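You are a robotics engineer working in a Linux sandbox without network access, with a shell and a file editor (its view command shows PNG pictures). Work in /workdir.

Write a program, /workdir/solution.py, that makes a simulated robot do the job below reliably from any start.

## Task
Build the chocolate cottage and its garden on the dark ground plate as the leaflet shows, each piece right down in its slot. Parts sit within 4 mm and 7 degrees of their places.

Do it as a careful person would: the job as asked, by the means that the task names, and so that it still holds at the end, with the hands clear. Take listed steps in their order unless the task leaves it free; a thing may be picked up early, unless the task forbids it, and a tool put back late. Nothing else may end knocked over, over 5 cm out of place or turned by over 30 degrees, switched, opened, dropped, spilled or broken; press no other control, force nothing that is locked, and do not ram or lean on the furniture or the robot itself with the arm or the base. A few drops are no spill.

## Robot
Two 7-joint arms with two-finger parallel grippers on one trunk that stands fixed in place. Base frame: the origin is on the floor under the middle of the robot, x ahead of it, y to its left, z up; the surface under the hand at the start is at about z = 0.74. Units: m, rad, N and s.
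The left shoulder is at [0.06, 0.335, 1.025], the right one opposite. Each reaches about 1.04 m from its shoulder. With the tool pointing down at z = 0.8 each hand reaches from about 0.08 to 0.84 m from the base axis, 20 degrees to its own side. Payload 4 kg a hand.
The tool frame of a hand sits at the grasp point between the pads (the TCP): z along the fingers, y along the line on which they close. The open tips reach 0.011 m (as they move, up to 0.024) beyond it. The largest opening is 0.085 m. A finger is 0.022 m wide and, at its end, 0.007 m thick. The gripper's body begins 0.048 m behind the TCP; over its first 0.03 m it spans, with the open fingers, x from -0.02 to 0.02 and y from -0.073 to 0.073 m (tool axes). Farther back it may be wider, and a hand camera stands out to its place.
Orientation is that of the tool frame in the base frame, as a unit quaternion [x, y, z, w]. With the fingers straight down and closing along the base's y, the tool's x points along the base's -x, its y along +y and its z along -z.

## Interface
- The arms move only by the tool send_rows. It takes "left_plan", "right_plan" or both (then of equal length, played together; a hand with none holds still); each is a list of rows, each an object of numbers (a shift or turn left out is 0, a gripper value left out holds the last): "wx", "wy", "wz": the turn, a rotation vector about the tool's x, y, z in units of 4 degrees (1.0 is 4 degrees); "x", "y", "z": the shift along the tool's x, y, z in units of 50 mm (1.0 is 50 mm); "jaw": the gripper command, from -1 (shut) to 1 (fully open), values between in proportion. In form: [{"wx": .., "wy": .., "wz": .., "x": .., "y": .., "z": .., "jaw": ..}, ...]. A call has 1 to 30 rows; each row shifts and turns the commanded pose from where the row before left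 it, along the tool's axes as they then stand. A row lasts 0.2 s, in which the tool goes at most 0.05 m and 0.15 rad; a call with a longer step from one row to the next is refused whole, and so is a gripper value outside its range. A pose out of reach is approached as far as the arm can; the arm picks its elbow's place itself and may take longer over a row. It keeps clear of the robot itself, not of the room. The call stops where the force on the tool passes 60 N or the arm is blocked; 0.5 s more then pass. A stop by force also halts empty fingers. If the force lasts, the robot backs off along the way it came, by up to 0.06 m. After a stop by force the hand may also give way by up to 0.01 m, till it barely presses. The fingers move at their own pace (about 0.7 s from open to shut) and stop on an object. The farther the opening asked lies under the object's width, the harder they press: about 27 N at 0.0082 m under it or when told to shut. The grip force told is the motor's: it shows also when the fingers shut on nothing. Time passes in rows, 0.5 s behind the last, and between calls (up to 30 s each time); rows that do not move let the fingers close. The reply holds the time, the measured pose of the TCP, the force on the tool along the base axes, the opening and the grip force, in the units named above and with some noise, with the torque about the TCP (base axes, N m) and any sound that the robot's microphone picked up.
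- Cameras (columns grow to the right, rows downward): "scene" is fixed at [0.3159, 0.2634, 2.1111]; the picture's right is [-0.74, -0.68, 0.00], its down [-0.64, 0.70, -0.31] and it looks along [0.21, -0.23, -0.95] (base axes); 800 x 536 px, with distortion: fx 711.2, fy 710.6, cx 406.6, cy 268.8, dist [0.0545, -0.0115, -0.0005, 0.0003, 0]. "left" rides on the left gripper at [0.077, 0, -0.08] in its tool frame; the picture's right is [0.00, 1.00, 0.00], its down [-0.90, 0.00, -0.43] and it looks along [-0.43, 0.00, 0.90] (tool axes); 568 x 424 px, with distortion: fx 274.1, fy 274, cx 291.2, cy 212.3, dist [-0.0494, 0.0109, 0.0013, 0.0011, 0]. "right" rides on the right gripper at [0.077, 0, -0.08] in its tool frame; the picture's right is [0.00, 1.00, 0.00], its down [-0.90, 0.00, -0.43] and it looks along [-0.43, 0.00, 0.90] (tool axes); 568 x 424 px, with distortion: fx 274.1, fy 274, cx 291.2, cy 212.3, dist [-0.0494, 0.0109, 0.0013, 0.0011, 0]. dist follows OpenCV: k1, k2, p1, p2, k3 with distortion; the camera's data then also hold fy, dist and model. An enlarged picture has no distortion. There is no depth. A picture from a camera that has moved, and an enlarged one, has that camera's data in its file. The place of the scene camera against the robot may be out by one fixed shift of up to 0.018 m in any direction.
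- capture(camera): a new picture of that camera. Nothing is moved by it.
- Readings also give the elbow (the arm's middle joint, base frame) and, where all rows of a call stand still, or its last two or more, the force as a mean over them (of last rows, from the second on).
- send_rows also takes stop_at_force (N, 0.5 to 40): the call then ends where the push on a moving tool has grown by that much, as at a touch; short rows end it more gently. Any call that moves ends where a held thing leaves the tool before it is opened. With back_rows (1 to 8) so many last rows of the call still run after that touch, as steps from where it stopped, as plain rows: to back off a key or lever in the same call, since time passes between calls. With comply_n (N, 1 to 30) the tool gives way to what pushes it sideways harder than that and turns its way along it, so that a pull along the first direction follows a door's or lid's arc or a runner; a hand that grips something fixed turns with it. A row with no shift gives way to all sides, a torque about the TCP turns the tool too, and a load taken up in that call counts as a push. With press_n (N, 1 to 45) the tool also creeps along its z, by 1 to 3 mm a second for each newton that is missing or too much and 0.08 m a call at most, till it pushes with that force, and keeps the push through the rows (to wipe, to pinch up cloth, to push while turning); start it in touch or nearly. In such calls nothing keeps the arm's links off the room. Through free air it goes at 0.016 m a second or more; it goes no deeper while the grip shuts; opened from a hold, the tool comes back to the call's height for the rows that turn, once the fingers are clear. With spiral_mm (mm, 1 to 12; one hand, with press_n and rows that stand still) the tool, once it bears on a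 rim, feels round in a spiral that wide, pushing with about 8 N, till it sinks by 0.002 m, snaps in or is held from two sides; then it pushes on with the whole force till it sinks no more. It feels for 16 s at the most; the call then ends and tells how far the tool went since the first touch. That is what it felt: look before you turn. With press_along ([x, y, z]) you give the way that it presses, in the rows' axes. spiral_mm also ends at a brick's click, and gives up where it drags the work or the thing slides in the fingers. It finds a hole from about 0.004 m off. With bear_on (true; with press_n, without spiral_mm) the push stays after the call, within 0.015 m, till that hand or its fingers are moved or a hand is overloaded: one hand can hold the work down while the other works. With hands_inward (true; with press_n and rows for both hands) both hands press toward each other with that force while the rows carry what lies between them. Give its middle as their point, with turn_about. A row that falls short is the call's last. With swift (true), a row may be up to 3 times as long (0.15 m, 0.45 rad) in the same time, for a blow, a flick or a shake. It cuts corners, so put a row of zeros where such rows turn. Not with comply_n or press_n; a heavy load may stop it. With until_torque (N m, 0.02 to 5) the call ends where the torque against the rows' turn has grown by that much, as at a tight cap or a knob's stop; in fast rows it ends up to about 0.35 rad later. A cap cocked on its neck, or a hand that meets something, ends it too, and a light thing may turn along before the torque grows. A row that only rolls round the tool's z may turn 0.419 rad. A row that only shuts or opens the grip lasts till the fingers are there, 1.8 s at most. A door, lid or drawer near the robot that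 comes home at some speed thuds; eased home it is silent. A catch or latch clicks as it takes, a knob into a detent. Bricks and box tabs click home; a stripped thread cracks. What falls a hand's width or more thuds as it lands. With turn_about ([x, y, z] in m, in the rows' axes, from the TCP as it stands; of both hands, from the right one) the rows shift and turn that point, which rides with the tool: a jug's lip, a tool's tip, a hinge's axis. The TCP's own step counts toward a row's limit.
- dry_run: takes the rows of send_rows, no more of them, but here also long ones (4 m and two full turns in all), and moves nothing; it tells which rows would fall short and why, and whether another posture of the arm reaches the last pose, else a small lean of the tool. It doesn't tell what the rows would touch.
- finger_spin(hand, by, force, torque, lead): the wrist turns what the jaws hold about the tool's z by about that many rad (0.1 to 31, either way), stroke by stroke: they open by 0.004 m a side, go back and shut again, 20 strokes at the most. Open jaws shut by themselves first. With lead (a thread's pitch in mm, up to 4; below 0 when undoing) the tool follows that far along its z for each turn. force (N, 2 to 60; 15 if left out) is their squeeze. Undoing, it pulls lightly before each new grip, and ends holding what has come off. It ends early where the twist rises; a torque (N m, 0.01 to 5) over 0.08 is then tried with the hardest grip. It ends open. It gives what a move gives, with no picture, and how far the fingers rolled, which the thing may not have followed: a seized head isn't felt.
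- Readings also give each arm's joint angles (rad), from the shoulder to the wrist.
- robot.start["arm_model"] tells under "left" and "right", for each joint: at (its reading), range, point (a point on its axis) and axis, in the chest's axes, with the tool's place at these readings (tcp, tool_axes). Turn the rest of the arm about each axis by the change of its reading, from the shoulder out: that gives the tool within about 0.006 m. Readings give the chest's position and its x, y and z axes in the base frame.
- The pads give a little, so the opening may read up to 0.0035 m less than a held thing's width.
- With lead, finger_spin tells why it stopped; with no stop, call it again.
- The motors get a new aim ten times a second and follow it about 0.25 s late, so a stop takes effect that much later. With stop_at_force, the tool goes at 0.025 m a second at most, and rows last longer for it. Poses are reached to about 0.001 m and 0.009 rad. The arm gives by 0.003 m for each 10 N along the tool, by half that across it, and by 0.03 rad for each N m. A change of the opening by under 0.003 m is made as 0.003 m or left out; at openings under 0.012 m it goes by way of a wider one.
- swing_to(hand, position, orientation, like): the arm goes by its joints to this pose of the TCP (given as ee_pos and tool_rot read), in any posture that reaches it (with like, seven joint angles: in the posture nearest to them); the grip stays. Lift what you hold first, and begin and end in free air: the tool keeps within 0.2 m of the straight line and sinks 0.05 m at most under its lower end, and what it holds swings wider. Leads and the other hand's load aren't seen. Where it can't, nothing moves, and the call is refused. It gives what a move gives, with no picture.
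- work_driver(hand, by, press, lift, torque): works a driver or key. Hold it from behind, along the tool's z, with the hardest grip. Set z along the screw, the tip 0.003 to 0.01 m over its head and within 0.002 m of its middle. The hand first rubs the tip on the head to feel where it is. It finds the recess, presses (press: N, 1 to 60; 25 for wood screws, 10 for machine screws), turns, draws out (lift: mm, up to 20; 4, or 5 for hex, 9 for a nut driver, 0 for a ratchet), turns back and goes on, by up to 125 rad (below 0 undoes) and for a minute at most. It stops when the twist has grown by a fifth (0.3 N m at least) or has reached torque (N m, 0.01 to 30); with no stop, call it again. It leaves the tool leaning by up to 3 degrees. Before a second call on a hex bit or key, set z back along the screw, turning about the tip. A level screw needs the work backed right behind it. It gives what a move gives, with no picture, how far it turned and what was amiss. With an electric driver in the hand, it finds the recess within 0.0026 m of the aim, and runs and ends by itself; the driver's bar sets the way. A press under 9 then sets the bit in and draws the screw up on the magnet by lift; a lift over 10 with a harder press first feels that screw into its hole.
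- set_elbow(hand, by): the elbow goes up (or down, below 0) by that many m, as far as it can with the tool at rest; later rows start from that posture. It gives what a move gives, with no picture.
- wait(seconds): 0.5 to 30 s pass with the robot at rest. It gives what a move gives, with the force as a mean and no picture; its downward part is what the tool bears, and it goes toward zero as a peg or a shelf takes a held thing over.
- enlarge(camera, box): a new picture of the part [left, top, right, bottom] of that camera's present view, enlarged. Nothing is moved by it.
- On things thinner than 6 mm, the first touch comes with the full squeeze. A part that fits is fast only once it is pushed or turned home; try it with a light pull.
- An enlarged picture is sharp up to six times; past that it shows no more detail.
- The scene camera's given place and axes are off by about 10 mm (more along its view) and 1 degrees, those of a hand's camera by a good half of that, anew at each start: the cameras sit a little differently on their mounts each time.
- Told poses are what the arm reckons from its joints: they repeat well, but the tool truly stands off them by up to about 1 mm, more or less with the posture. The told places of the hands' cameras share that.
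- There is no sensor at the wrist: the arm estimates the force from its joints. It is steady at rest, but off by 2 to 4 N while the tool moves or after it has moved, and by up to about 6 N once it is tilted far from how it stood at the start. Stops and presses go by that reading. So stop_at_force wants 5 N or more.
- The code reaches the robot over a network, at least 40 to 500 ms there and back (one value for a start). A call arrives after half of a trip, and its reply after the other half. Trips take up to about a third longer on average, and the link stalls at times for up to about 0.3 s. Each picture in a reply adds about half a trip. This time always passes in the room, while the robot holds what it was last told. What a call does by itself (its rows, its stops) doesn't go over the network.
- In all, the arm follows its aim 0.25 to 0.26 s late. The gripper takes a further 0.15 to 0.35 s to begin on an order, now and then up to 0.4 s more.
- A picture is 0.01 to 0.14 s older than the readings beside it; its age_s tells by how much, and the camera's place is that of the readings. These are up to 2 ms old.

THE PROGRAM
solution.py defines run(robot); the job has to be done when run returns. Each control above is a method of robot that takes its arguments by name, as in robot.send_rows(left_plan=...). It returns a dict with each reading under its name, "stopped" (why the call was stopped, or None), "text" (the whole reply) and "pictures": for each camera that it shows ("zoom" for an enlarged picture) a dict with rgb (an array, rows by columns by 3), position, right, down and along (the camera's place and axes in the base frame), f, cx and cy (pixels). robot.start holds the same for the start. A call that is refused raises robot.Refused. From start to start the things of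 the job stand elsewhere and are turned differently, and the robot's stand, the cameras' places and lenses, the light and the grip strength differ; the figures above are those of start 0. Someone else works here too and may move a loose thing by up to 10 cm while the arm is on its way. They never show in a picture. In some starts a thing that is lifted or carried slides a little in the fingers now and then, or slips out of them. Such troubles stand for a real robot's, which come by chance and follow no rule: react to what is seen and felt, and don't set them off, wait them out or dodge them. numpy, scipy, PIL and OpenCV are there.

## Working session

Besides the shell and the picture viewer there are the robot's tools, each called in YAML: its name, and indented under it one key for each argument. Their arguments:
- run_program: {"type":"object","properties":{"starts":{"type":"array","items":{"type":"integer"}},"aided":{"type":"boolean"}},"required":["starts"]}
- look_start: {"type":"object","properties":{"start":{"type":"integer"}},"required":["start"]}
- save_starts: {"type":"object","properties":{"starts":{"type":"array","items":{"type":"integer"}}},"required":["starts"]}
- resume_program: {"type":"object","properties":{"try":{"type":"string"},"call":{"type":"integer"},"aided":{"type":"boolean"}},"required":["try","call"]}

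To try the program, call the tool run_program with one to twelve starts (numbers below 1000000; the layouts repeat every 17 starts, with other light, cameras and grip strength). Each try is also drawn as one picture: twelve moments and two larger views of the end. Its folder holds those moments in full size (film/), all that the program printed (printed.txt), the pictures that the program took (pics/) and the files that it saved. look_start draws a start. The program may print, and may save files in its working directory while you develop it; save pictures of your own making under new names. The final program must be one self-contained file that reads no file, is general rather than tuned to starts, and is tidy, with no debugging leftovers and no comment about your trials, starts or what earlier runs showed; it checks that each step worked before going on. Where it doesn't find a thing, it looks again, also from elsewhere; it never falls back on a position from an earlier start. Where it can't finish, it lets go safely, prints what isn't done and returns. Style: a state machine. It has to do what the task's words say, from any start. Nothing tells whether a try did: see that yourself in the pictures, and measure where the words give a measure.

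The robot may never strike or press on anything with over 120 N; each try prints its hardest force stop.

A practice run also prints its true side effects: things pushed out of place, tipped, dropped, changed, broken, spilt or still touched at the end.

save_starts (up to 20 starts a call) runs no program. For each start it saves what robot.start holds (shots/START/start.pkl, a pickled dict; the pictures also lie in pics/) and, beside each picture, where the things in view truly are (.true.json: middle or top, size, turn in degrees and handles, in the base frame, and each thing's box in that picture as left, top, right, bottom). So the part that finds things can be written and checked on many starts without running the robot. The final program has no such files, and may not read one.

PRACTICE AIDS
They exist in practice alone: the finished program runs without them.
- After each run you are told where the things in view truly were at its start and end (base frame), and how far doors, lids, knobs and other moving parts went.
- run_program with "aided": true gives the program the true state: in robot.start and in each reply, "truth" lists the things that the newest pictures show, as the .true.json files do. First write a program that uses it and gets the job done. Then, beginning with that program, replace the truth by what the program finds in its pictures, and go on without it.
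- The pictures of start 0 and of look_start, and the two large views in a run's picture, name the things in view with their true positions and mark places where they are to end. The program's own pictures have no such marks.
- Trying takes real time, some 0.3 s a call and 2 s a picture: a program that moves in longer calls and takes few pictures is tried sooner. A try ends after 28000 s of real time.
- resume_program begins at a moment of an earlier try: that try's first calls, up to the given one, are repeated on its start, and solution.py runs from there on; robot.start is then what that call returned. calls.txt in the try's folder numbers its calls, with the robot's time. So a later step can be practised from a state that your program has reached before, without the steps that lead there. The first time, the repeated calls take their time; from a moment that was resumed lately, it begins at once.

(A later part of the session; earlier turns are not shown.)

```bash
cd /workdir; cat src/e_rig.py src/f_plan.py src/g_route.py
```

```text
# ---------------------------------------------------------------- the robot

# How far a held piece may be from where it was gripped, in the tool's axes: as a rule, and once it has slid.
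SLIPS = [(1.3, 0.6, 1.3, 0.6, 1.3, 0.6), (3, 0.8, 3, 1, 5, 1), (8, 1, 8, 2, 14, 2)]


class Setback(Exception):
    """A step did not work out."""


class Refusal(Setback):
    """The robot refused a call."""


def camera_pose(picture):
    axes = np.c_[picture["right"], picture["down"], picture["along"]]
    return pose(Rotation.from_matrix(axes).as_matrix(), picture["position"])


class Rig:
    """The robot with its latest readings."""

    def __init__(self, robot):
        self.robot, self.reading = robot, robot.start

    def call(self, control, **arguments):
        try:
            reply = getattr(self.robot, control)(**arguments)
        except self.robot.Refused as refusal:
            raise Refusal(f"{control} was refused: {refusal}")
        if "left_ee_pos" in reply:
            self.reading = reply
        return reply


class Arm:
    """One arm with its hand, its camera and what it holds."""

    def __init__(self, rig, hand):
        self.rig, self.hand, self.side = rig, hand, SIDE[hand]
        self.model = Kinematics(hand, rig.reading)
        first = rig.reading["pictures"][hand]
        self.lens = first["f"], np.array([first["cx"], first["cy"]]), np.array(first["rgb"].shape[1::-1])
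        self.nominal = inv(pose(self.model.tool[:3, :3], self.read("ee_pos"))) @ camera_pose(first)
        self.mount, self.station = Frame(self.nominal), Frame(self.tool)
        self.load, self.width, self.asked = None, 0, FULL_OPENING

    def read(self, name):
        return np.array(self.rig.reading[f"{self.hand}_{name}"], float)

    @property
    def tool(self):
        return pose(Rotation.from_quat(self.read("tool_rot")).as_matrix(), self.read("ee_pos"))

    @property
    def opening(self):
        return float(self.read("opening"))

    @property
    def joints(self):
        return self.read("joint angles")

    @property
    def holds_something(self):
        return self.opening > self.asked + 0.6 * MM

    @property
    def body(self):
        """The hand, the limbs and the load as things."""
        return [Thing(hand_at(self.opening), self.tool)] + self.model.limbs(self.joints) + [self.load] * bool(self.load)

    @property
    def outline(self):
        """Points of the hand and its load, in the tool's frame."""
        hand = hand_at(self.opening)
        load = [apply(self.load.local, self.load.shape.skin[::2])] if self.load else []
        return np.vstack([hand.corners, hand.skin[::4]] + load)

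    def forearm_at(self, tool):
        """About where the forearm and the wrist would be with the tool at a pose near this one."""
        return [Thing(limb.shape, tool @ inv(self.tool) @ limb.pose) for limb in self.model.limbs(self.joints)[1:]]

    def stand_at(self, tool):
        self.station = Frame(tool)
        if self.load:
            self.load.parent = self.station

    def told(self, tool):
        """The pose to ask for, so that the tool comes to this one as the last fit has it."""
        return self.tool @ inv(self.station.local) @ tool

    def move(self, control, **arguments):
        """Gives the reason if the robot stopped short."""
        stopped = self.rig.call(control, **arguments)["stopped"]
        self.stand_at(self.tool)
        if self.load and not self.holds_something:
            raise Setback(f"the {self.load.kind.name} slipped out of the {self.hand} hand")
        return stopped

    def follow(self, poses, **options):
        rows = []
        for A, B in zip([self.tool] + poses, poses):
            step = untwist(inv(A) @ B) / np.repeat([0.05, 4 * DEG], 3)
            rows.append(dict(zip(("x", "y", "z", "wx", "wy", "wz"), map(float, step))))
        for first in range(0, len(rows), 30):
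            stopped = self.move("send_rows", **{self.hand + "_plan": rows[first:first + 30]}, **options)
            if stopped:
                return stopped
        return None

    def go(self, *targets, pace=0.03, **options):
        """Goes straight through the targets, where nothing should be in the way."""
        legs = [line(A, B, pace) for A, B in zip((self.tool,) + targets, targets)]
        stopped = self.follow(sum(legs, []), **options)
        if stopped:
            raise Setback(f"the {self.hand} arm was stopped: {stopped}")

    def settle(self, target, within=0.7 * MM, tries=2):
        for _ in range(tries):
            distance, angle = gap(self.tool, target)
            if distance > within or angle > 0.6 * DEG:
                self.go(blend(self.tool, target, 0.8), pace=4 * MM)

    def swing(self, target, posture):
        stopped = self.move("swing_to", hand=self.hand, position=target[:3, 3].tolist(), like=posture.tolist(),
                            orientation=Rotation.from_matrix(target[:3, :3]).as_quat().tolist())
        if stopped:
            raise Setback(f"the {self.hand} arm was stopped: {stopped}")

    def set_jaws(self, opening):
        opening = float(np.clip(opening, 0, FULL_OPENING))
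        if opening != self.asked:
            self.asked = opening
            self.move("send_rows", **{self.hand + "_plan": [{"jaw": 2 * opening / FULL_OPENING - 1}]})

    def grip(self, piece, way):
        self.set_jaws(way.width - piece.kind.squeeze)
        if not self.holds_something or self.opening > way.width + 2.5 * MM:
            found = self.opening
            self.set_jaws(way.width + 2 * PICK_GAP)
            raise Setback(f"the jaws closed to {found / MM:.1f} mm on the {piece.kind.name}")
        piece.put(self.station.pose @ inv(way.grip), self.station)
        piece.free(SLIPS[0], way.grip)
        self.load, self.width = piece, way.width

    def let_go(self, gap_):
        self.load = None
        self.set_jaws(self.width + 2 * gap_)

    def sight(self, tool, things, zoom=1):
        """What the camera would see with the tool at this pose."""
        return Sight(*(zoom * v for v in self.lens), Frame(tool), self.mount, things)

    def view(self, things, around=None):
        """A new picture; given points, it is enlarged as far as it still shows them."""
        sight = self.sight(self.tool, things)
        pixels = np.clip(sight.project(around)[0], 0, sight.size) if around is not None else np.array([(0, 0), sight.size])
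        half = sight.size / 2 * max(0.18, (np.ptp(pixels, axis=0) / sight.size).max())
        if half[0] > 0.43 * sight.size[0]:
            picture = self.rig.call("capture", camera=self.hand)["pictures"][self.hand]
        else:
            middle = np.clip((pixels.min(0) + pixels.max(0)) / 2, half, sight.size - half)
            box_ = np.r_[middle - half, middle + half].round().tolist()
            picture = self.rig.call("enlarge", camera=self.hand, box=box_)["pictures"]["zoom"]
        self.stand_at(camera_pose(picture) @ inv(self.nominal))
        return View(picture, self.station, self.mount, things)


# ---------------------------------------------------------------- planning grips

PICK_GAP, RELEASE_GAP = 6 * MM, 3.5 * MM       # between each open jaw and the part
LEAST_ROOM, AMPLE_ROOM = 1.2 * MM, 6 * MM      # between the hand and other things
ACROSS = 0.17                                  # farther than this past the middle, a hand is on the other arm's side


@dataclass
class Grips:
    """Poses of the tool in a part's frame, with the part's width between the jaws and a cost for each."""
    tools: np.ndarray
    widths: np.ndarray
    costs: np.ndarray


def pinch_grips(kind, axis, width, across, along):
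    """Every way to lay the pads on one pair of faces: from all sides, and from shallow to deep."""
    plane = pose(np.c_[X, Z, -Y], (0, 0, kind.shape.middle[2])) if axis is Z else pose(np.c_[np.cross(axis, Z), axis, Z])
    u, v = (np.linspace(a, b, round((b - a) / 1.5) + 1) * MM for a, b in (across, along))
    patch = np.array(list(product(u, [0], v)))
    patch = patch[kind.shape.distance(apply(plane, patch + Y * (width / 2 - 1.2) * MM), MM) <= 0.01 * MM]
    centre = apply(inv(plane), kind.shape.middle)
    enough = min(0.3 * len(patch), 110) if len(u) > 1 else min(0.9 * len(patch), 9)
    found = []
    for degrees in range(0, 360, 15):
        facing = turn(Y, degrees)
        x, _, z = apply(inv(facing), patch).T
        grid = np.array(list(product(np.arange(x.min() - 8 * MM, x.max() + 9 * MM, (4 if len(u) > 1 else 2) * MM),
                                     np.arange(z.min() + 2 * MM, z.max() + 20 * MM, 1.5 * MM))))
        aside, depth = np.abs(x - grid[:, :1]), grid[:, 1:] - z
        under = (aside < 11 * MM) & (depth > 0)
        hold = np.clip(np.minimum(11 * MM - aside, depth) / (3 * MM), 0, 1).sum(1) / enough
        deepest = np.where(aside < 13 * MM, depth, 0).max(1)
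        for (gx, gz), share, inside in zip(*(v[(hold > 0.22) & (deepest < 26 * MM)] for v in (grid, hold, under))):
            lever = np.linalg.norm((patch[inside].mean(0) - centre) * (1, 0, 0.3))
            cost = 3 * max(1 - share, 0) ** 2 + 8 * lever + 0.5 * (kind.pinches[0][0] is not axis)
            tool = plane @ facing @ shift((gx, 0, gz - tip_reach(width * MM)))
            found += [(tool, width * MM, cost), (tool @ turn(Z, 180), width * MM, cost)]
    return found


@lru_cache(maxsize=None)
def grips_of(kind):
    return Grips(*map(np.array, zip(*[grip for pinch in kind.pinches for grip in pinch_grips(kind, *pinch)])))


@dataclass
class Way:
    """How a hand visits a part: it hovers above it, and when empty it comes and goes by way of a step back."""
    part: np.ndarray
    grip: np.ndarray
    width: float
    back: float
    rise: float
    posture: np.ndarray

    def tool(self, kind, part):
        """The tool's pose for the part as it now stands."""
        return kind.nearest(part, self.part) @ self.grip


class Visit:
    """What it costs one arm to take a part at a pose, or leave it there, for each grip; worked out as needed."""

    def __init__(self, arm, kind, grips, part, things, gap_, rise, least=LEAST_ROOM):
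        self.model, self.kind, self.grips, self.things = arm.model, kind, grips, things
        self.gap, self.rise, self.least = gap_, rise, least
        self.parts, self.ways = part @ kind.symmetries, {}
        self.tools = tools = self.parts[None] @ grips.tools[:, None]
        spare = np.minimum(self.model.spare_reach(tools), self.model.spare_reach(raised(tools, rise)))
        along = tools[..., :3, 2]
        outward = unit((part[:3, 3] - self.model.shoulder) * (1, 1, 0))
        costs = 0.35 * (np.arccos(np.clip(-along[..., 2], -1, 1)) / (45 * DEG)) ** 2 + 1.5 * np.maximum(-tools[..., 2, 0], 0)
        costs += 2 * np.maximum(1 - spare / 0.06, 0) ** 2 + np.maximum(-along @ outward, 0)
        costs += 0.3 * np.maximum(self.model.side * along[..., 1], 0) + 0.1 * (1 - tools[..., :3, 0] @ outward)
        costs += 5 * max(-self.model.side * part[1, 3] - ACROSS, 0)
        self.costs = np.where((spare > 0.008 + 3 * least) & (along[..., 2] < 0.05), costs, np.inf)
        self.best = self.costs.min(1)

    def way(self, g):
        return self.ways.get((g, self.costs[g].argmin()))

    def refine(self, g):
        """Tests the most promising turn of the part for grip g, and rules out all that would fail likewise."""
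        s = self.costs[g].argmin()
        if self.way(g) or not np.isfinite(self.costs[g, s]):
            return
        tool, width = self.tools[g, s], self.grips.widths[g]
        room, back, failures = self._room(tool, width)
        tracks = [] if failures else self.model.postures([raised(tool, self.rise), raised(tool, self.rise / 2), tool])
        if tracks:
            self.ways[g, s] = Way(self.parts[s], self.grips.tools[g], width, back, self.rise, tracks[0][1][0])
            extra = 1.6 * (1 - room / AMPLE_ROOM) ** 2 + tracks[0][0] + 3 * back
            self.costs[g] += [extra if k == s else 0 if (g, k) in self.ways else min(extra, 0.6) for k in range(len(self.parts))]
        else:
            self.costs[g, s] = np.inf
            rest = np.isfinite(self.costs) & (self.grips.widths == width)[:, None]
            failures = failures or [lambda tools: np.abs(tools - tool).max((1, 2)) < 0.01]
            self.costs[rest] += np.where(np.all([fails(self.tools[rest]) for fails in failures], axis=0), np.inf, 0)
        self.best = self.costs.min(1)

    def _room(self, tool, width):
        """The hand's room and its step back; or else tests for the tool poses that fail as this one does."""
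        wide, room = width + 2 * self.gap, AMPLE_ROOM
        for opening, heights in ((wide, (0,)), (width, (0, 8, 20, 40))):
            spare, fails = self._sweep(tool, opening, [(0, h * MM) for h in heights], self.things, self.least)
            room = min(room, spare)
            if room <= self.least:
                return room, 0, [fails]
        exits, everything = [], self.things + [Thing(self.kind.shape, self.parts[0])]
        for back in (0, 0.035):
            moves = [(back * k / 3, 0) for k in (1, 2, 3) if back] + [(back, h * MM) for h in (8, 16, 26, 40, 70)]
            least = self.least if back else max(self.least, min(room - MM, 2.5 * MM))
            spare, fails = self._sweep(tool, wide, moves, everything, least)
            if spare > least:
                return min(room, spare + 2.5 * MM), back, []
            exits.append(fails)
        return room, 0, exits

    @staticmethod
    def _sweep(tool, opening, moves, things, least):
        def moved(tools, back, height):
            return raised(tools @ shift(-back * Z), height)

        points = hand_at(opening).skin
        cloud = swept(points, [moved(tool, *move) for move in moves])
        room = distances(cloud.reshape(-1, 3), things, AMPLE_ROOM).reshape(len(moves), -1)
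        worst = room.min(1).argmin()
        hitting = np.argsort(room[worst])[:(room[worst] <= least).sum() or 1]
        witnesses = points[hitting[::len(hitting) // 3 + 1]]
        return room.min(), lambda tools: clearance(witnesses, moved(tools, *moves[worst]), things, AMPLE_ROOM) <= least


def serves(visits, g):
    """Whether grip g, once tested, serves each of the visits."""
    for visit in visits:
        visit.refine(g)
        if not visit.way(g):
            return False
    return True


def cheapest_grip(costs, visits, patience=600):
    """The grip that serves all the visits at about the least cost, with that cost."""
    tested = []
    for count in range(patience):
        totals = costs + sum(visit.best for visit in visits)
        g = totals.argmin()
        if not np.isfinite(totals[g]) or (tested and min(tested)[0] < totals[g] + 0.02 * len(tested) + count / 300):
            break
        if serves(visits, g):
            tested.append((costs[g] + sum(visit.best[g] for visit in visits), g))
    return min(tested, default=(np.inf, None))


PASS_BACK = 0.07        # how far from its grip a hand waits in a hand-over


def hands_fit(kind, grips, widths, least=4 * MM):
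    """Whether each hand can come and go, open, while the other one holds the part."""
    for hand, other in OTHER.items():
        path = [grips[hand] @ shift(-Z * back * MM) for back in (0, 12, 25, 45)]
        wide = hand_at(widths[hand] + 2 * PICK_GAP).skin
        if (clearance(wide, path, [Thing(hand_at(widths[other]), grips[other])], 6 * MM).min() < least
                or clearance(wide, path, [Thing(kind.shape, np.eye(4))], 3 * MM).min() < least / 2):
            return False
    return True


@dataclass
class Meeting:
    """The part's pose in a hand-over, and for each arm its postures while it waits and while it grips."""
    part: np.ndarray
    postures: dict


def meeting(grips, widths, arms, floor):
    """Where both hands, with these grips on the part, are at ease above the floor."""
    left, right = grips["left"], grips["right"]
    apart = unit(left[:3, 2] - right[:3, 2])
    between = pose(aimed(apart, left[:3, 2] + right[:3, 2] + 0.01 * left[:3, 0]), (left[:3, 3] + right[:3, 3]) / 2)
    for height, ahead, dip in product((0.07, 0.13), (0.56, 0.5), (60, 30, 90, 0, 120, -30, 180)):
        part = pose(aimed(-Y, spin(Y * dip * DEG) @ X), (ahead, 0, floor + height)) @ inv(between)
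        postures = {}
        for hand, arm in arms.items():
            path = [part @ grips[hand] @ shift(-PASS_BACK * Z), part @ grips[hand]]
            if arm.model.spare_reach(path[1]) > 0.04 and swept(hand_at(widths[hand]).corners, path)[..., 2].min() > floor:
                postures.update({hand: track for strain, track in arm.model.postures(path)[:1] if strain < 1.2})
        if len(postures) == 2:
            return Meeting(part, postures)
    return None


def cheapest_pass(arms, giver, given, give_visits, taking, floor, patience=500):
    """The cheapest way to hand the part over so that the other hand can make its visit: cost, both grips, meeting."""
    taken, taker = taking.grips, OTHER[giver]

    def costs():
        return given.costs + sum(visit.best for visit in give_visits), taken.costs + taking.best

    rows, columns = (np.nonzero(np.isfinite(v))[0] for v in costs())
    rows, columns = (np.random.default_rng(0).permutation(v)[:1500] for v in (rows, columns))
    pairs = 1 + given.tools[rows, :3, 2] @ taken.tools[columns, :3, 2].T
    pairs = np.where(pairs < 1.55, 0.8 * np.maximum(pairs - 0.7, 0), np.inf)
    for depth, apart in ((15, 30), (-10, 48), (-60, 95)):
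        here, there = (apply(T, Z * depth * MM) for T in (given.tools[rows], taken.tools[columns]))
        pairs[cdist(here, there) < apart * MM] = np.inf
    for _ in range(patience if pairs.size else 0):
        giving, taking_costs = costs()
        totals = pairs + giving[rows, None] + taking_costs[columns]
        i, j = np.unravel_index(totals.argmin(), totals.shape)
        g, t = rows[i], columns[j]
        if not np.isfinite(totals[i, j]):
            break
        tested = all(visit.way(g) for visit in give_visits) and taking.way(t)
        if not (serves(give_visits, g) and serves([taking], t) and tested):
            continue
        grips, widths = {giver: given.tools[g], taker: taken.tools[t]}, {giver: given.widths[g], taker: taken.widths[t]}
        place = hands_fit(taking.kind, grips, widths) and meeting(grips, widths, arms, floor)
        if place:
            return totals[i, j], g, t, place
        alike = [np.abs(T - T[k]).max((1, 2)) < 3.5 * MM for T, k in ((given.tools[rows], i), (taken.tools[columns], j))]
        pairs[np.ix_(*alike)] = np.inf
    return np.inf, None, None, None


# ---------------------------------------------------------------- ways through the air

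class Router:
    """Ways for one arm that keep clear of the things and the other arm; swings keep above a floor as well."""

    LEDGES = ((0, 0), (0, 0.05), (0.05, 0.05), (0.02, 0.13), (0.11, 0.11))      # higher, and nearer to the shoulder

    def __init__(self, arm, other, things, floor):
        self.model, self.outline, self.floor = arm.model, arm.outline, floor
        self.other = other.body
        self.things = things + self.other

    def line_is_clear(self, A, B):
        room = clearance(self.outline, [A] + line(A, B, 0.015, 0.08), self.things, 12 * MM)
        return room.min() > min(room[0], room[-1], 11 * MM) - MM

    def arms_are_apart(self, postures, tools, least=0.02):
        return (distances(self.model.bones(postures), self.other, 0.08).min() > 0.07
                and clearance(self.outline, tools, self.other, 0.03).min() > least)

    def swing_is_clear(self, a, b):
        postures = np.linspace(a, b, 3 + int(np.abs(b - a).max() / 0.07))
        tools = self.model.forward(postures)[0]
        places, cloud = tools[:, :3, 3], swept(self.outline, tools)
        sinks = min(places[0, 2], places[-1, 2]) - places[:, 2].min()
        strays = cdist(places, np.linspace(places[0], places[-1], 20)).min(1).max()
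        bulges = cloud[..., 0].max() - max(cloud[[0, -1], :, 0].max(), 0.8)
        return (sinks < 0.04 and strays < 0.17 and bulges < 0.025 and cloud[..., 2].min() > self.floor - 0.008
                and cloud[..., 0].min() > 0.17 and self.arms_are_apart(postures, tools))

    def ledges(self, tool, posture):
        """Poses, with postures, in a straight line from this one, at which a swing may begin or end."""
        lack = max(self.floor - apply(tool, self.outline)[:, 2].min(), 0)
        homeward, found = unit((self.model.shoulder - tool[:3, 3]) * (1, 1, 0)), []
        for higher, nearer in self.LEDGES:
            ledge = shift(Z * (lack + higher) + homeward * nearer) @ tool
            if not lack + higher + nearer:
                found.append((tool, posture))
            elif self.model.spare_reach(ledge) > 0.012 and self.line_is_clear(tool, ledge):
                found += [(ledge, q) for q in self.model.solve(ledge, posture)]
        return found

    def route(self, tool, posture, goal, last, detour=False):
        """Legs of (pose, posture to swing to or None for a straight line); None where there is no way."""
        if np.abs(last - posture).max() < 0.35 and self.line_is_clear(tool, goal):
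            return [(goal, None)]
        pairs = sorted(product(self.ledges(tool, posture), self.ledges(goal, last)),
                       key=lambda pair: gap(tool, pair[0][0])[0] + gap(goal, pair[1][0])[0])
        for by_rest in (True,) if detour else (False, True):
            for (out, a), (back, b) in pairs:
                stops = [a] + [self.model.rest((a[6] + b[6]) / 2)] * by_rest + [b]
                if all(self.swing_is_clear(*ends) for ends in zip(stops, stops[1:])):
                    swings = [(self.model.forward(q)[0][0], q) for q in stops[1:-1]] + [(back, b)]
                    return [(out, None)] * (out is not tool) + swings + [(goal, None)] * (back is not goal)
        return None


def lookout(arm, focus, distance, elevation, azimuth, roll=0):
    """The tool pose from which the camera looks at the focus; the azimuth counts from the robot to the arm's side."""
    toward = turn(Z, -arm.side * azimuth) @ turn(Y, elevation) @ shift(-distance * X) @ pose(np.c_[Y, Z, X])
    return shift(focus) @ toward @ turn(Z, roll) @ inv(arm.mount.local)
```

```bash
cd /workdir; cat src/h_cell.py
```

```text
# ---------------------------------------------------------------- the work cell

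TABLE_HEIGHT = 0.74
HEADROOM = 0.14         # nothing on the table stands higher, but for the leaflet at its back
TABLE = Shape([box((400, 1300), (-800, 800), (-40, 0), "table", exact=False)])
BACKDROP = Shape([plank([(0, 0), (160, 340), (400, 340), (400, 0)], 800, "table", exact=False)])
MOUNT_DOUBT, STATION_DOUBT = (6, 6, 6, 0.6, 0.6, 0.6), (0.8, 0.8, 0.8, 0.15, 0.15, 0.15)
SURE, CERTAIN = 0.7, 0.85       # the share of its edges that a thing has to show to be found again, or at first


def halo(shape, T, margin):
    """Corners of a box round the shape at this pose."""
    return apply(T, shape.frame + np.sign(shape.frame - shape.middle) * margin)


class Cell:
    """The two arms and what is known of the things on the table."""

    def __init__(self, robot):
        self.rig = Rig(robot)
        self.arms = {hand: Arm(self.rig, hand) for hand in HANDS}
        self.table = Thing(TABLE, shift(Z * TABLE_HEIGHT))
        self.missing = [Thing(kind.shape, np.eye(4), kind=kind) for kind in [PLATE, *RACKS, *LOOSE]]
        self.plate, self.fallen, self.doubt = self.missing[0], set(), MOUNT_DOUBT
        self.inventory = self.missing + [Thing(kind.shape, standing(x, y, RACK_FLOOR), root, kind)
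                                         for root in self.missing for kind, x, y in RACKS.get(root.kind, ())]

    @property
    def things(self):
        """All that stands on the table at a known place."""
        return [t for t in self.inventory if t.chain[0] in self.inventory and t.chain[0] not in self.missing]

    @property
    def level(self):
        return self.table.pose[2, 3]

    @property
    def floor(self):
        return self.level + HEADROOM

    def family(self, root):
        return [thing for thing in self.inventory if root in thing.chain]

    def other(self, arm):
        return self.arms[OTHER[arm.hand]]

    def ground(self, spot):
        """The height of the table, plate or rack at this spot."""
        bases = [thing for thing in self.things if not thing.kind.pinches and spot is not None]
        return self.floor - min(cast(bases, np.r_[spot[:2], self.floor], -Z[None])[0][0], HEADROOM) if bases else self.level

    def backdrop(self, root):
        """A leaning wall right behind a thing, where the leaflet may stand."""
        return Thing(BACKDROP, shift((root.corners[:, 0].max() + 0.025, 0, self.level)))

    def lose(self, thing, fallen=False):
        thing.put(thing.pose)
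        self.missing.append(thing)
        self.fallen |= {thing} if fallen else set()

    # ------------------------------------------------------------ moving

    def router(self, arm):
        return Router(arm, self.other(arm), self.things + [self.table], self.floor)

    def reach(self, arm, goal, posture, apart=0.02):
        """Takes the tool to the goal if there is a way, and if the other hand is so far from it."""
        hems_in = -arm.side * goal[1, 3] > ACROSS and not self.is_parked(self.other(arm))
        if hems_in or not self.router(arm).arms_are_apart(posture, [goal], apart):
            return False
        detour, departed = False, False
        for _ in range(4):
            legs = self.router(arm).route(arm.tool, arm.joints, goal, posture, detour)
            if legs is None:
                break
            if legs[0][1] is None and len(legs) > 1 and not departed:
                arm.go(legs[0][0])
                departed = True
                continue
            try:
                for target, q in legs:
                    arm.go(target) if q is None else arm.swing(target, q)
                return True
            except Refusal:
                detour = True
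        return False

    def travel(self, arm, goal, posture):
        """Takes the tool to the goal; the other arm makes way if it has to."""
        if not self.reach(arm, goal, posture):
            self.park(self.other(arm))
            if not self.reach(arm, goal, posture):
                raise Setback(f"the {arm.hand} arm finds no free way")

    @staticmethod
    def is_parked(arm):
        return np.abs(arm.model.rest(arm.joints[6]) - arm.joints).max() < 0.2

    def park(self, arm):
        posture = arm.model.rest(arm.joints[6])
        return self.is_parked(arm) or self.reach(arm, arm.model.forward(posture)[0][0], posture)

    def easiest(self, arm, tool):
        """The posture for a tool pose that is least awkward and least far, with its cost."""
        options = [(strain + 0.2 * np.abs(track[0] - arm.joints).max(), track[0]) for strain, track in arm.model.postures([tool])]
        return min(options, key=lambda option: option[0], default=(np.inf, None))

    def face(self, arm, focus, distance, elevation, azimuth, rolls=(0, 60, -60)):
        """Points the arm's camera at the focus, about as asked; false if it can't."""
        options, outline = [], arm.outline
        for lower, roll in product((0, 10, 20), rolls):
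            tools = [lookout(arm, focus, distance + more, elevation - lower, azimuth, roll) for more in (0, 0.025, 0.05)]
            for tool in [tool for tool in tools if apply(tool, outline)[:, 2].min() > self.floor][:1]:
                cost, posture = self.easiest(arm, tool) if arm.model.spare_reach(tool) > 0.025 else (np.inf, None)
                options += [(cost + lower / 10 + 0.4 * bool(roll), tool, posture)] * (posture is not None)
        return any(self.reach(arm, tool, posture) or self.park(self.other(arm)) and self.reach(arm, tool, posture)
                   for _, tool, posture in sorted(options, key=lambda option: option[0])[:3])

    def doubt_meter(self, holder, part):
        """A function that tells how unsure the load's corners are at this pose, for a pose of the watching hand."""
        arm, ghost = self.other(holder), Thing(holder.load.shape, part).loosen((1, 1, 1, 1, 1, 1))
        tool = part @ inv(holder.load.local)
        things = self.things + holder.forearm_at(tool) + [Thing(hand_at(holder.opening), tool)]
        known = information(holder.sight(tool, things, 2), ghost) + np.diag((4 * ghost.spread) ** -2.0)
        known[5, 5] += 1e6 * (holder.load.kind.turns == ROUND)
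        levers = [np.c_[np.eye(3), np.cross(corner - ghost.middle, np.eye(3))] for corner in apply(part, ghost.shape.frame)]

        def doubt(spot):
            covariance = np.linalg.inv(known + information(arm.sight(spot, things + [Thing(hand_at(arm.opening), spot)], 2), ghost))
            return np.sqrt(max(np.trace(lever @ covariance @ lever.T) for lever in levers))
        return doubt

    def watch(self, holder, part, path):
        """Brings the free hand to where its camera tells most about the load, here and at that pose, clear of the path."""
        arm, shape = self.other(holder), holder.load.shape
        busy = [Thing(hand_at(holder.opening + 2 * RELEASE_GAP), T) for T in path] + holder.forearm_at(path[0]) + holder.body
        there, here = self.doubt_meter(holder, part), self.doubt_meter(holder, holder.load.pose)
        outline, options = arm.outline, []
        spots = [lookout(arm, apply(part, shape.middle), *angles) for angles in product((0.23, 0.3), (30, 44, 60), range(-60, 121, 20))]
        for spot in [arm.tool] + spots:
            sight = arm.sight(spot, [])
            if (arm.model.spare_reach(spot) > 0.03 and apply(spot, outline)[:, 2].min() > self.floor - 0.005
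                    and sight.shows(sight.project(halo(shape, part, 0.03))[0]).all()
                    and clearance(outline, spot, busy + [self.backdrop(self.plate)], 0.04)[0] > 0.03):
                options.append(((there(spot) + 0.1 * here(spot)) / (0.3 * MM) + 0.3 * bool(gap(spot, arm.tool)[0] > MM), spot))
        options = sorted(options, key=lambda option: option[0])[:12]
        options = [(cost + extra / 2, spot, q) for cost, spot in options for extra, q in [self.easiest(arm, spot)] if q is not None]
        for _, spot, posture in sorted(options, key=lambda option: option[0]):
            staying = gap(spot, arm.tool)[0] < MM
            if distances(arm.model.bones(arm.joints if staying else posture), busy, 0.09).min() > 0.08:
                if staying or self.reach(arm, spot, posture):
                    return
        raise Setback(f"the {arm.hand} hand finds no place to watch from")

    # ------------------------------------------------------------ looking

    def look(self, arm, around=None):
        view = arm.view(self.things + [part for each in self.arms.values() for part in each.body], around)
        view.station.free(self.doubt, arm.mount.local)
        return view

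    def register(self, views, root, spread, without=None):
        """Finds a thing that stands on the table anew, near its known place; gives the share of its edges seen."""
        family = [thing for thing in self.family(root) if thing is not without]
        fit(views, [root.loosen((spread, spread, 0, 0, 0, spread * 0.9))], family, rounds=0)
        for view in views:
            fit([view], [view.station], family, rounds=0)
        fit(views, [root] + [view.station for view in views], family, searches=0)
        share, count = agreement(views, family)
        return share * min(count / 20, 1)

    def identify(self, arm, view, root):
        """Places a missing thing if the view shows it and a close look bears that out."""
        family, fallen = self.family(root), root in self.fallen
        for poses in guesses(view, root.kind, root.kind.rests[:None if fallen else 1], self.ground)[:3]:
            if view.shows(view.project(apply(poses[0], root.shape.skin))[0]).mean() < 0.85:
                continue
            close, verdicts = self.look(arm, halo(root.shape, poses[0], 0.02)), []
            for T in poses:
                root.put(T)
                close.station.change = np.zeros(6)
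                fit([close], [root.loosen((6, 6, 0, 0, 0, 7)), close.station], family, searches=2)
                share, count = agreement([close], family)
                verdicts.append((share * min(count / 20, 1), root.pose))
            share, T = max(verdicts, key=lambda verdict: verdict[0])
            if share > CERTAIN:
                root.put(T)
                self.missing.remove(root)
                view.things += family
                for thing in self.things:
                    if thing.parent is None and thing.kind in LOOSE and thing is not root:
                        if distances(thing.corners, family, MM).min() < -2 * MM:
                            self.lose(thing, thing in self.fallen)
                return

    def search(self, wanted):
        """Looks from one place after another till the wanted things are found."""
        last = [t.middle[:2] for t in wanted if t.middle[2] > self.level - 0.1] or [(0.7, 0)] * (self.plate in wanted)
        places = [(y >= 0, x, y, 65, 20) for x, y in last[:1]] + [(y < 0, x, y, 55, 50) for x, y in last[:1]]
        places += [(left, x, y if left else -y, elevation, azimuth) for x, y, elevation, azimuth in (
            (0.7, 0.33, 65, 0), (0.8, 0.15, 55, 40), (0.8, 0.48, 55, -20), (0.6, 0.1, 75, 60), (0.6, 0.5, 75, -30),
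            (0.88, 0.3, 50, 10)) for left in (True, False)]
        for left, x, y, elevation, azimuth in places:
            arm = self.arms["left" if left else "right"]
            if not arm.load:
                arm.set_jaws(FULL_OPENING)
            if self.face(arm, np.array([x, y, self.level]), 0.36, elevation, azimuth):
                view = self.look(arm)
                for root in [thing for thing in wanted if thing in self.missing]:
                    self.identify(arm, view, root)
            if not set(wanted) & set(self.missing):
                return
        raise Setback("not found: " + ", ".join(thing.kind.name for thing in wanted if thing in self.missing))

    def calibrate(self):
        """Finds how the hands' cameras sit, and the table's height, from views of the plate."""
        views = []
        for arm in self.arms.values():
            before = len(views)
            for elevation, azimuth, roll in ((62, 10, 0), (42, -25, 0), (62, 10, -115), (42, 75, 0)):
                if self.face(arm, self.plate.middle, 0.29, elevation, azimuth, [roll * arm.side]):
                    view = self.look(arm)
                    fit([view], [view.station.allow((8, 8, 8, 1, 1, 1))], [self.plate], searches=2)
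                    if agreement([view], [self.plate])[0] > SURE:
                        views.append(view)
            if len(views) - before < 3:
                self.lose(self.plate)
                raise Setback(f"the {arm.hand} camera does not show the plate where it was")
            self.park(arm)
        frames = [arm.mount.free(MOUNT_DOUBT) for arm in self.arms.values()] + [self.plate.loosen((10, 10, 3, 0, 0, 2))]
        fit(views, frames + [view.station.allow((0.5, 0.5, 0.5, 0.08, 0.08, 0.08)) for view in views], [self.plate], 0, 3)
        self.table.put(shift(Z * self.plate.pose[2, 3]))
        self.doubt = STATION_DOUBT

    # ------------------------------------------------------------ planning

    def visit(self, arm, piece, grips, seat=None, least=LEAST_ROOM):
        """The arm's visit to the piece where it stands or, given one, to its seat."""
        part, root = (piece.pose, piece.chain[0]) if seat is None else (seat, self.plate)
        others = [thing for thing in self.things if thing is not piece]
        around = [thing for thing in others if np.linalg.norm(thing.middle - part[:3, 3]) < 0.14] + [root]
        rise = max(t.corners[:, 2].max() for t in around) + 0.02 - apply(part, piece.shape.corners)[:, 2].min()
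        gap_, rise = (PICK_GAP, max(rise, 0.07)) if seat is None else (RELEASE_GAP, max(rise, 0.04))
        return Visit(arm, piece.kind, grips, part, others + [self.table, self.backdrop(root)], gap_, rise, least)

    def plan(self, piece, seat):
        """The cheapest plan that takes the piece to the seat from where it stands or is held; None if there is none."""
        grips, plans = grips_of(piece.kind), []
        placing = {hand: self.visit(arm, piece, grips, seat) for hand, arm in self.arms.items()}
        holders = [arm for arm in self.arms.values() if arm.load is piece]
        if holders:
            arm, = holders
            held = Grips(inv(piece.local)[None], np.array([arm.width]), np.zeros(1))
            starts = [(arm, held, [], self.visit(arm, piece, held, seat, least=0))]
        else:
            starts = [(arm, grips, [self.visit(arm, piece, grips)], placing[hand]) for hand, arm in self.arms.items()]
        for arm, given, picking, own in starts:
            cost, g = cheapest_grip(given.costs, picking + [own])
            if g is not None:
                plans.append(Plan(cost, piece, arm, picking[0].way(g) if picking else None, None, arm, own.way(g)))
        for arm, given, picking, _ in starts if min((plan.cost for plan in plans), default=np.inf) > PASS_COST + 1 else ():
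            taking = placing[OTHER[arm.hand]]
            cost, g, t, place = cheapest_pass(self.arms, arm.hand, given, picking, taking, self.floor)
            if place:
                plans.append(Plan(cost + PASS_COST, piece, arm, picking[0].way(g) if picking else None,
                                  place, self.other(arm), taking.way(t)))
        return min(plans, key=lambda plan: plan.cost, default=None)


PASS_COST = 2.2


@dataclass
class Plan:
    """Which hand takes a piece and how, where it hands it over if it has to, and how it is set down."""
    cost: float
    piece: Thing
    picker: Arm
    pick: Way
    meeting: Meeting
    placer: Arm
    place: Way
```

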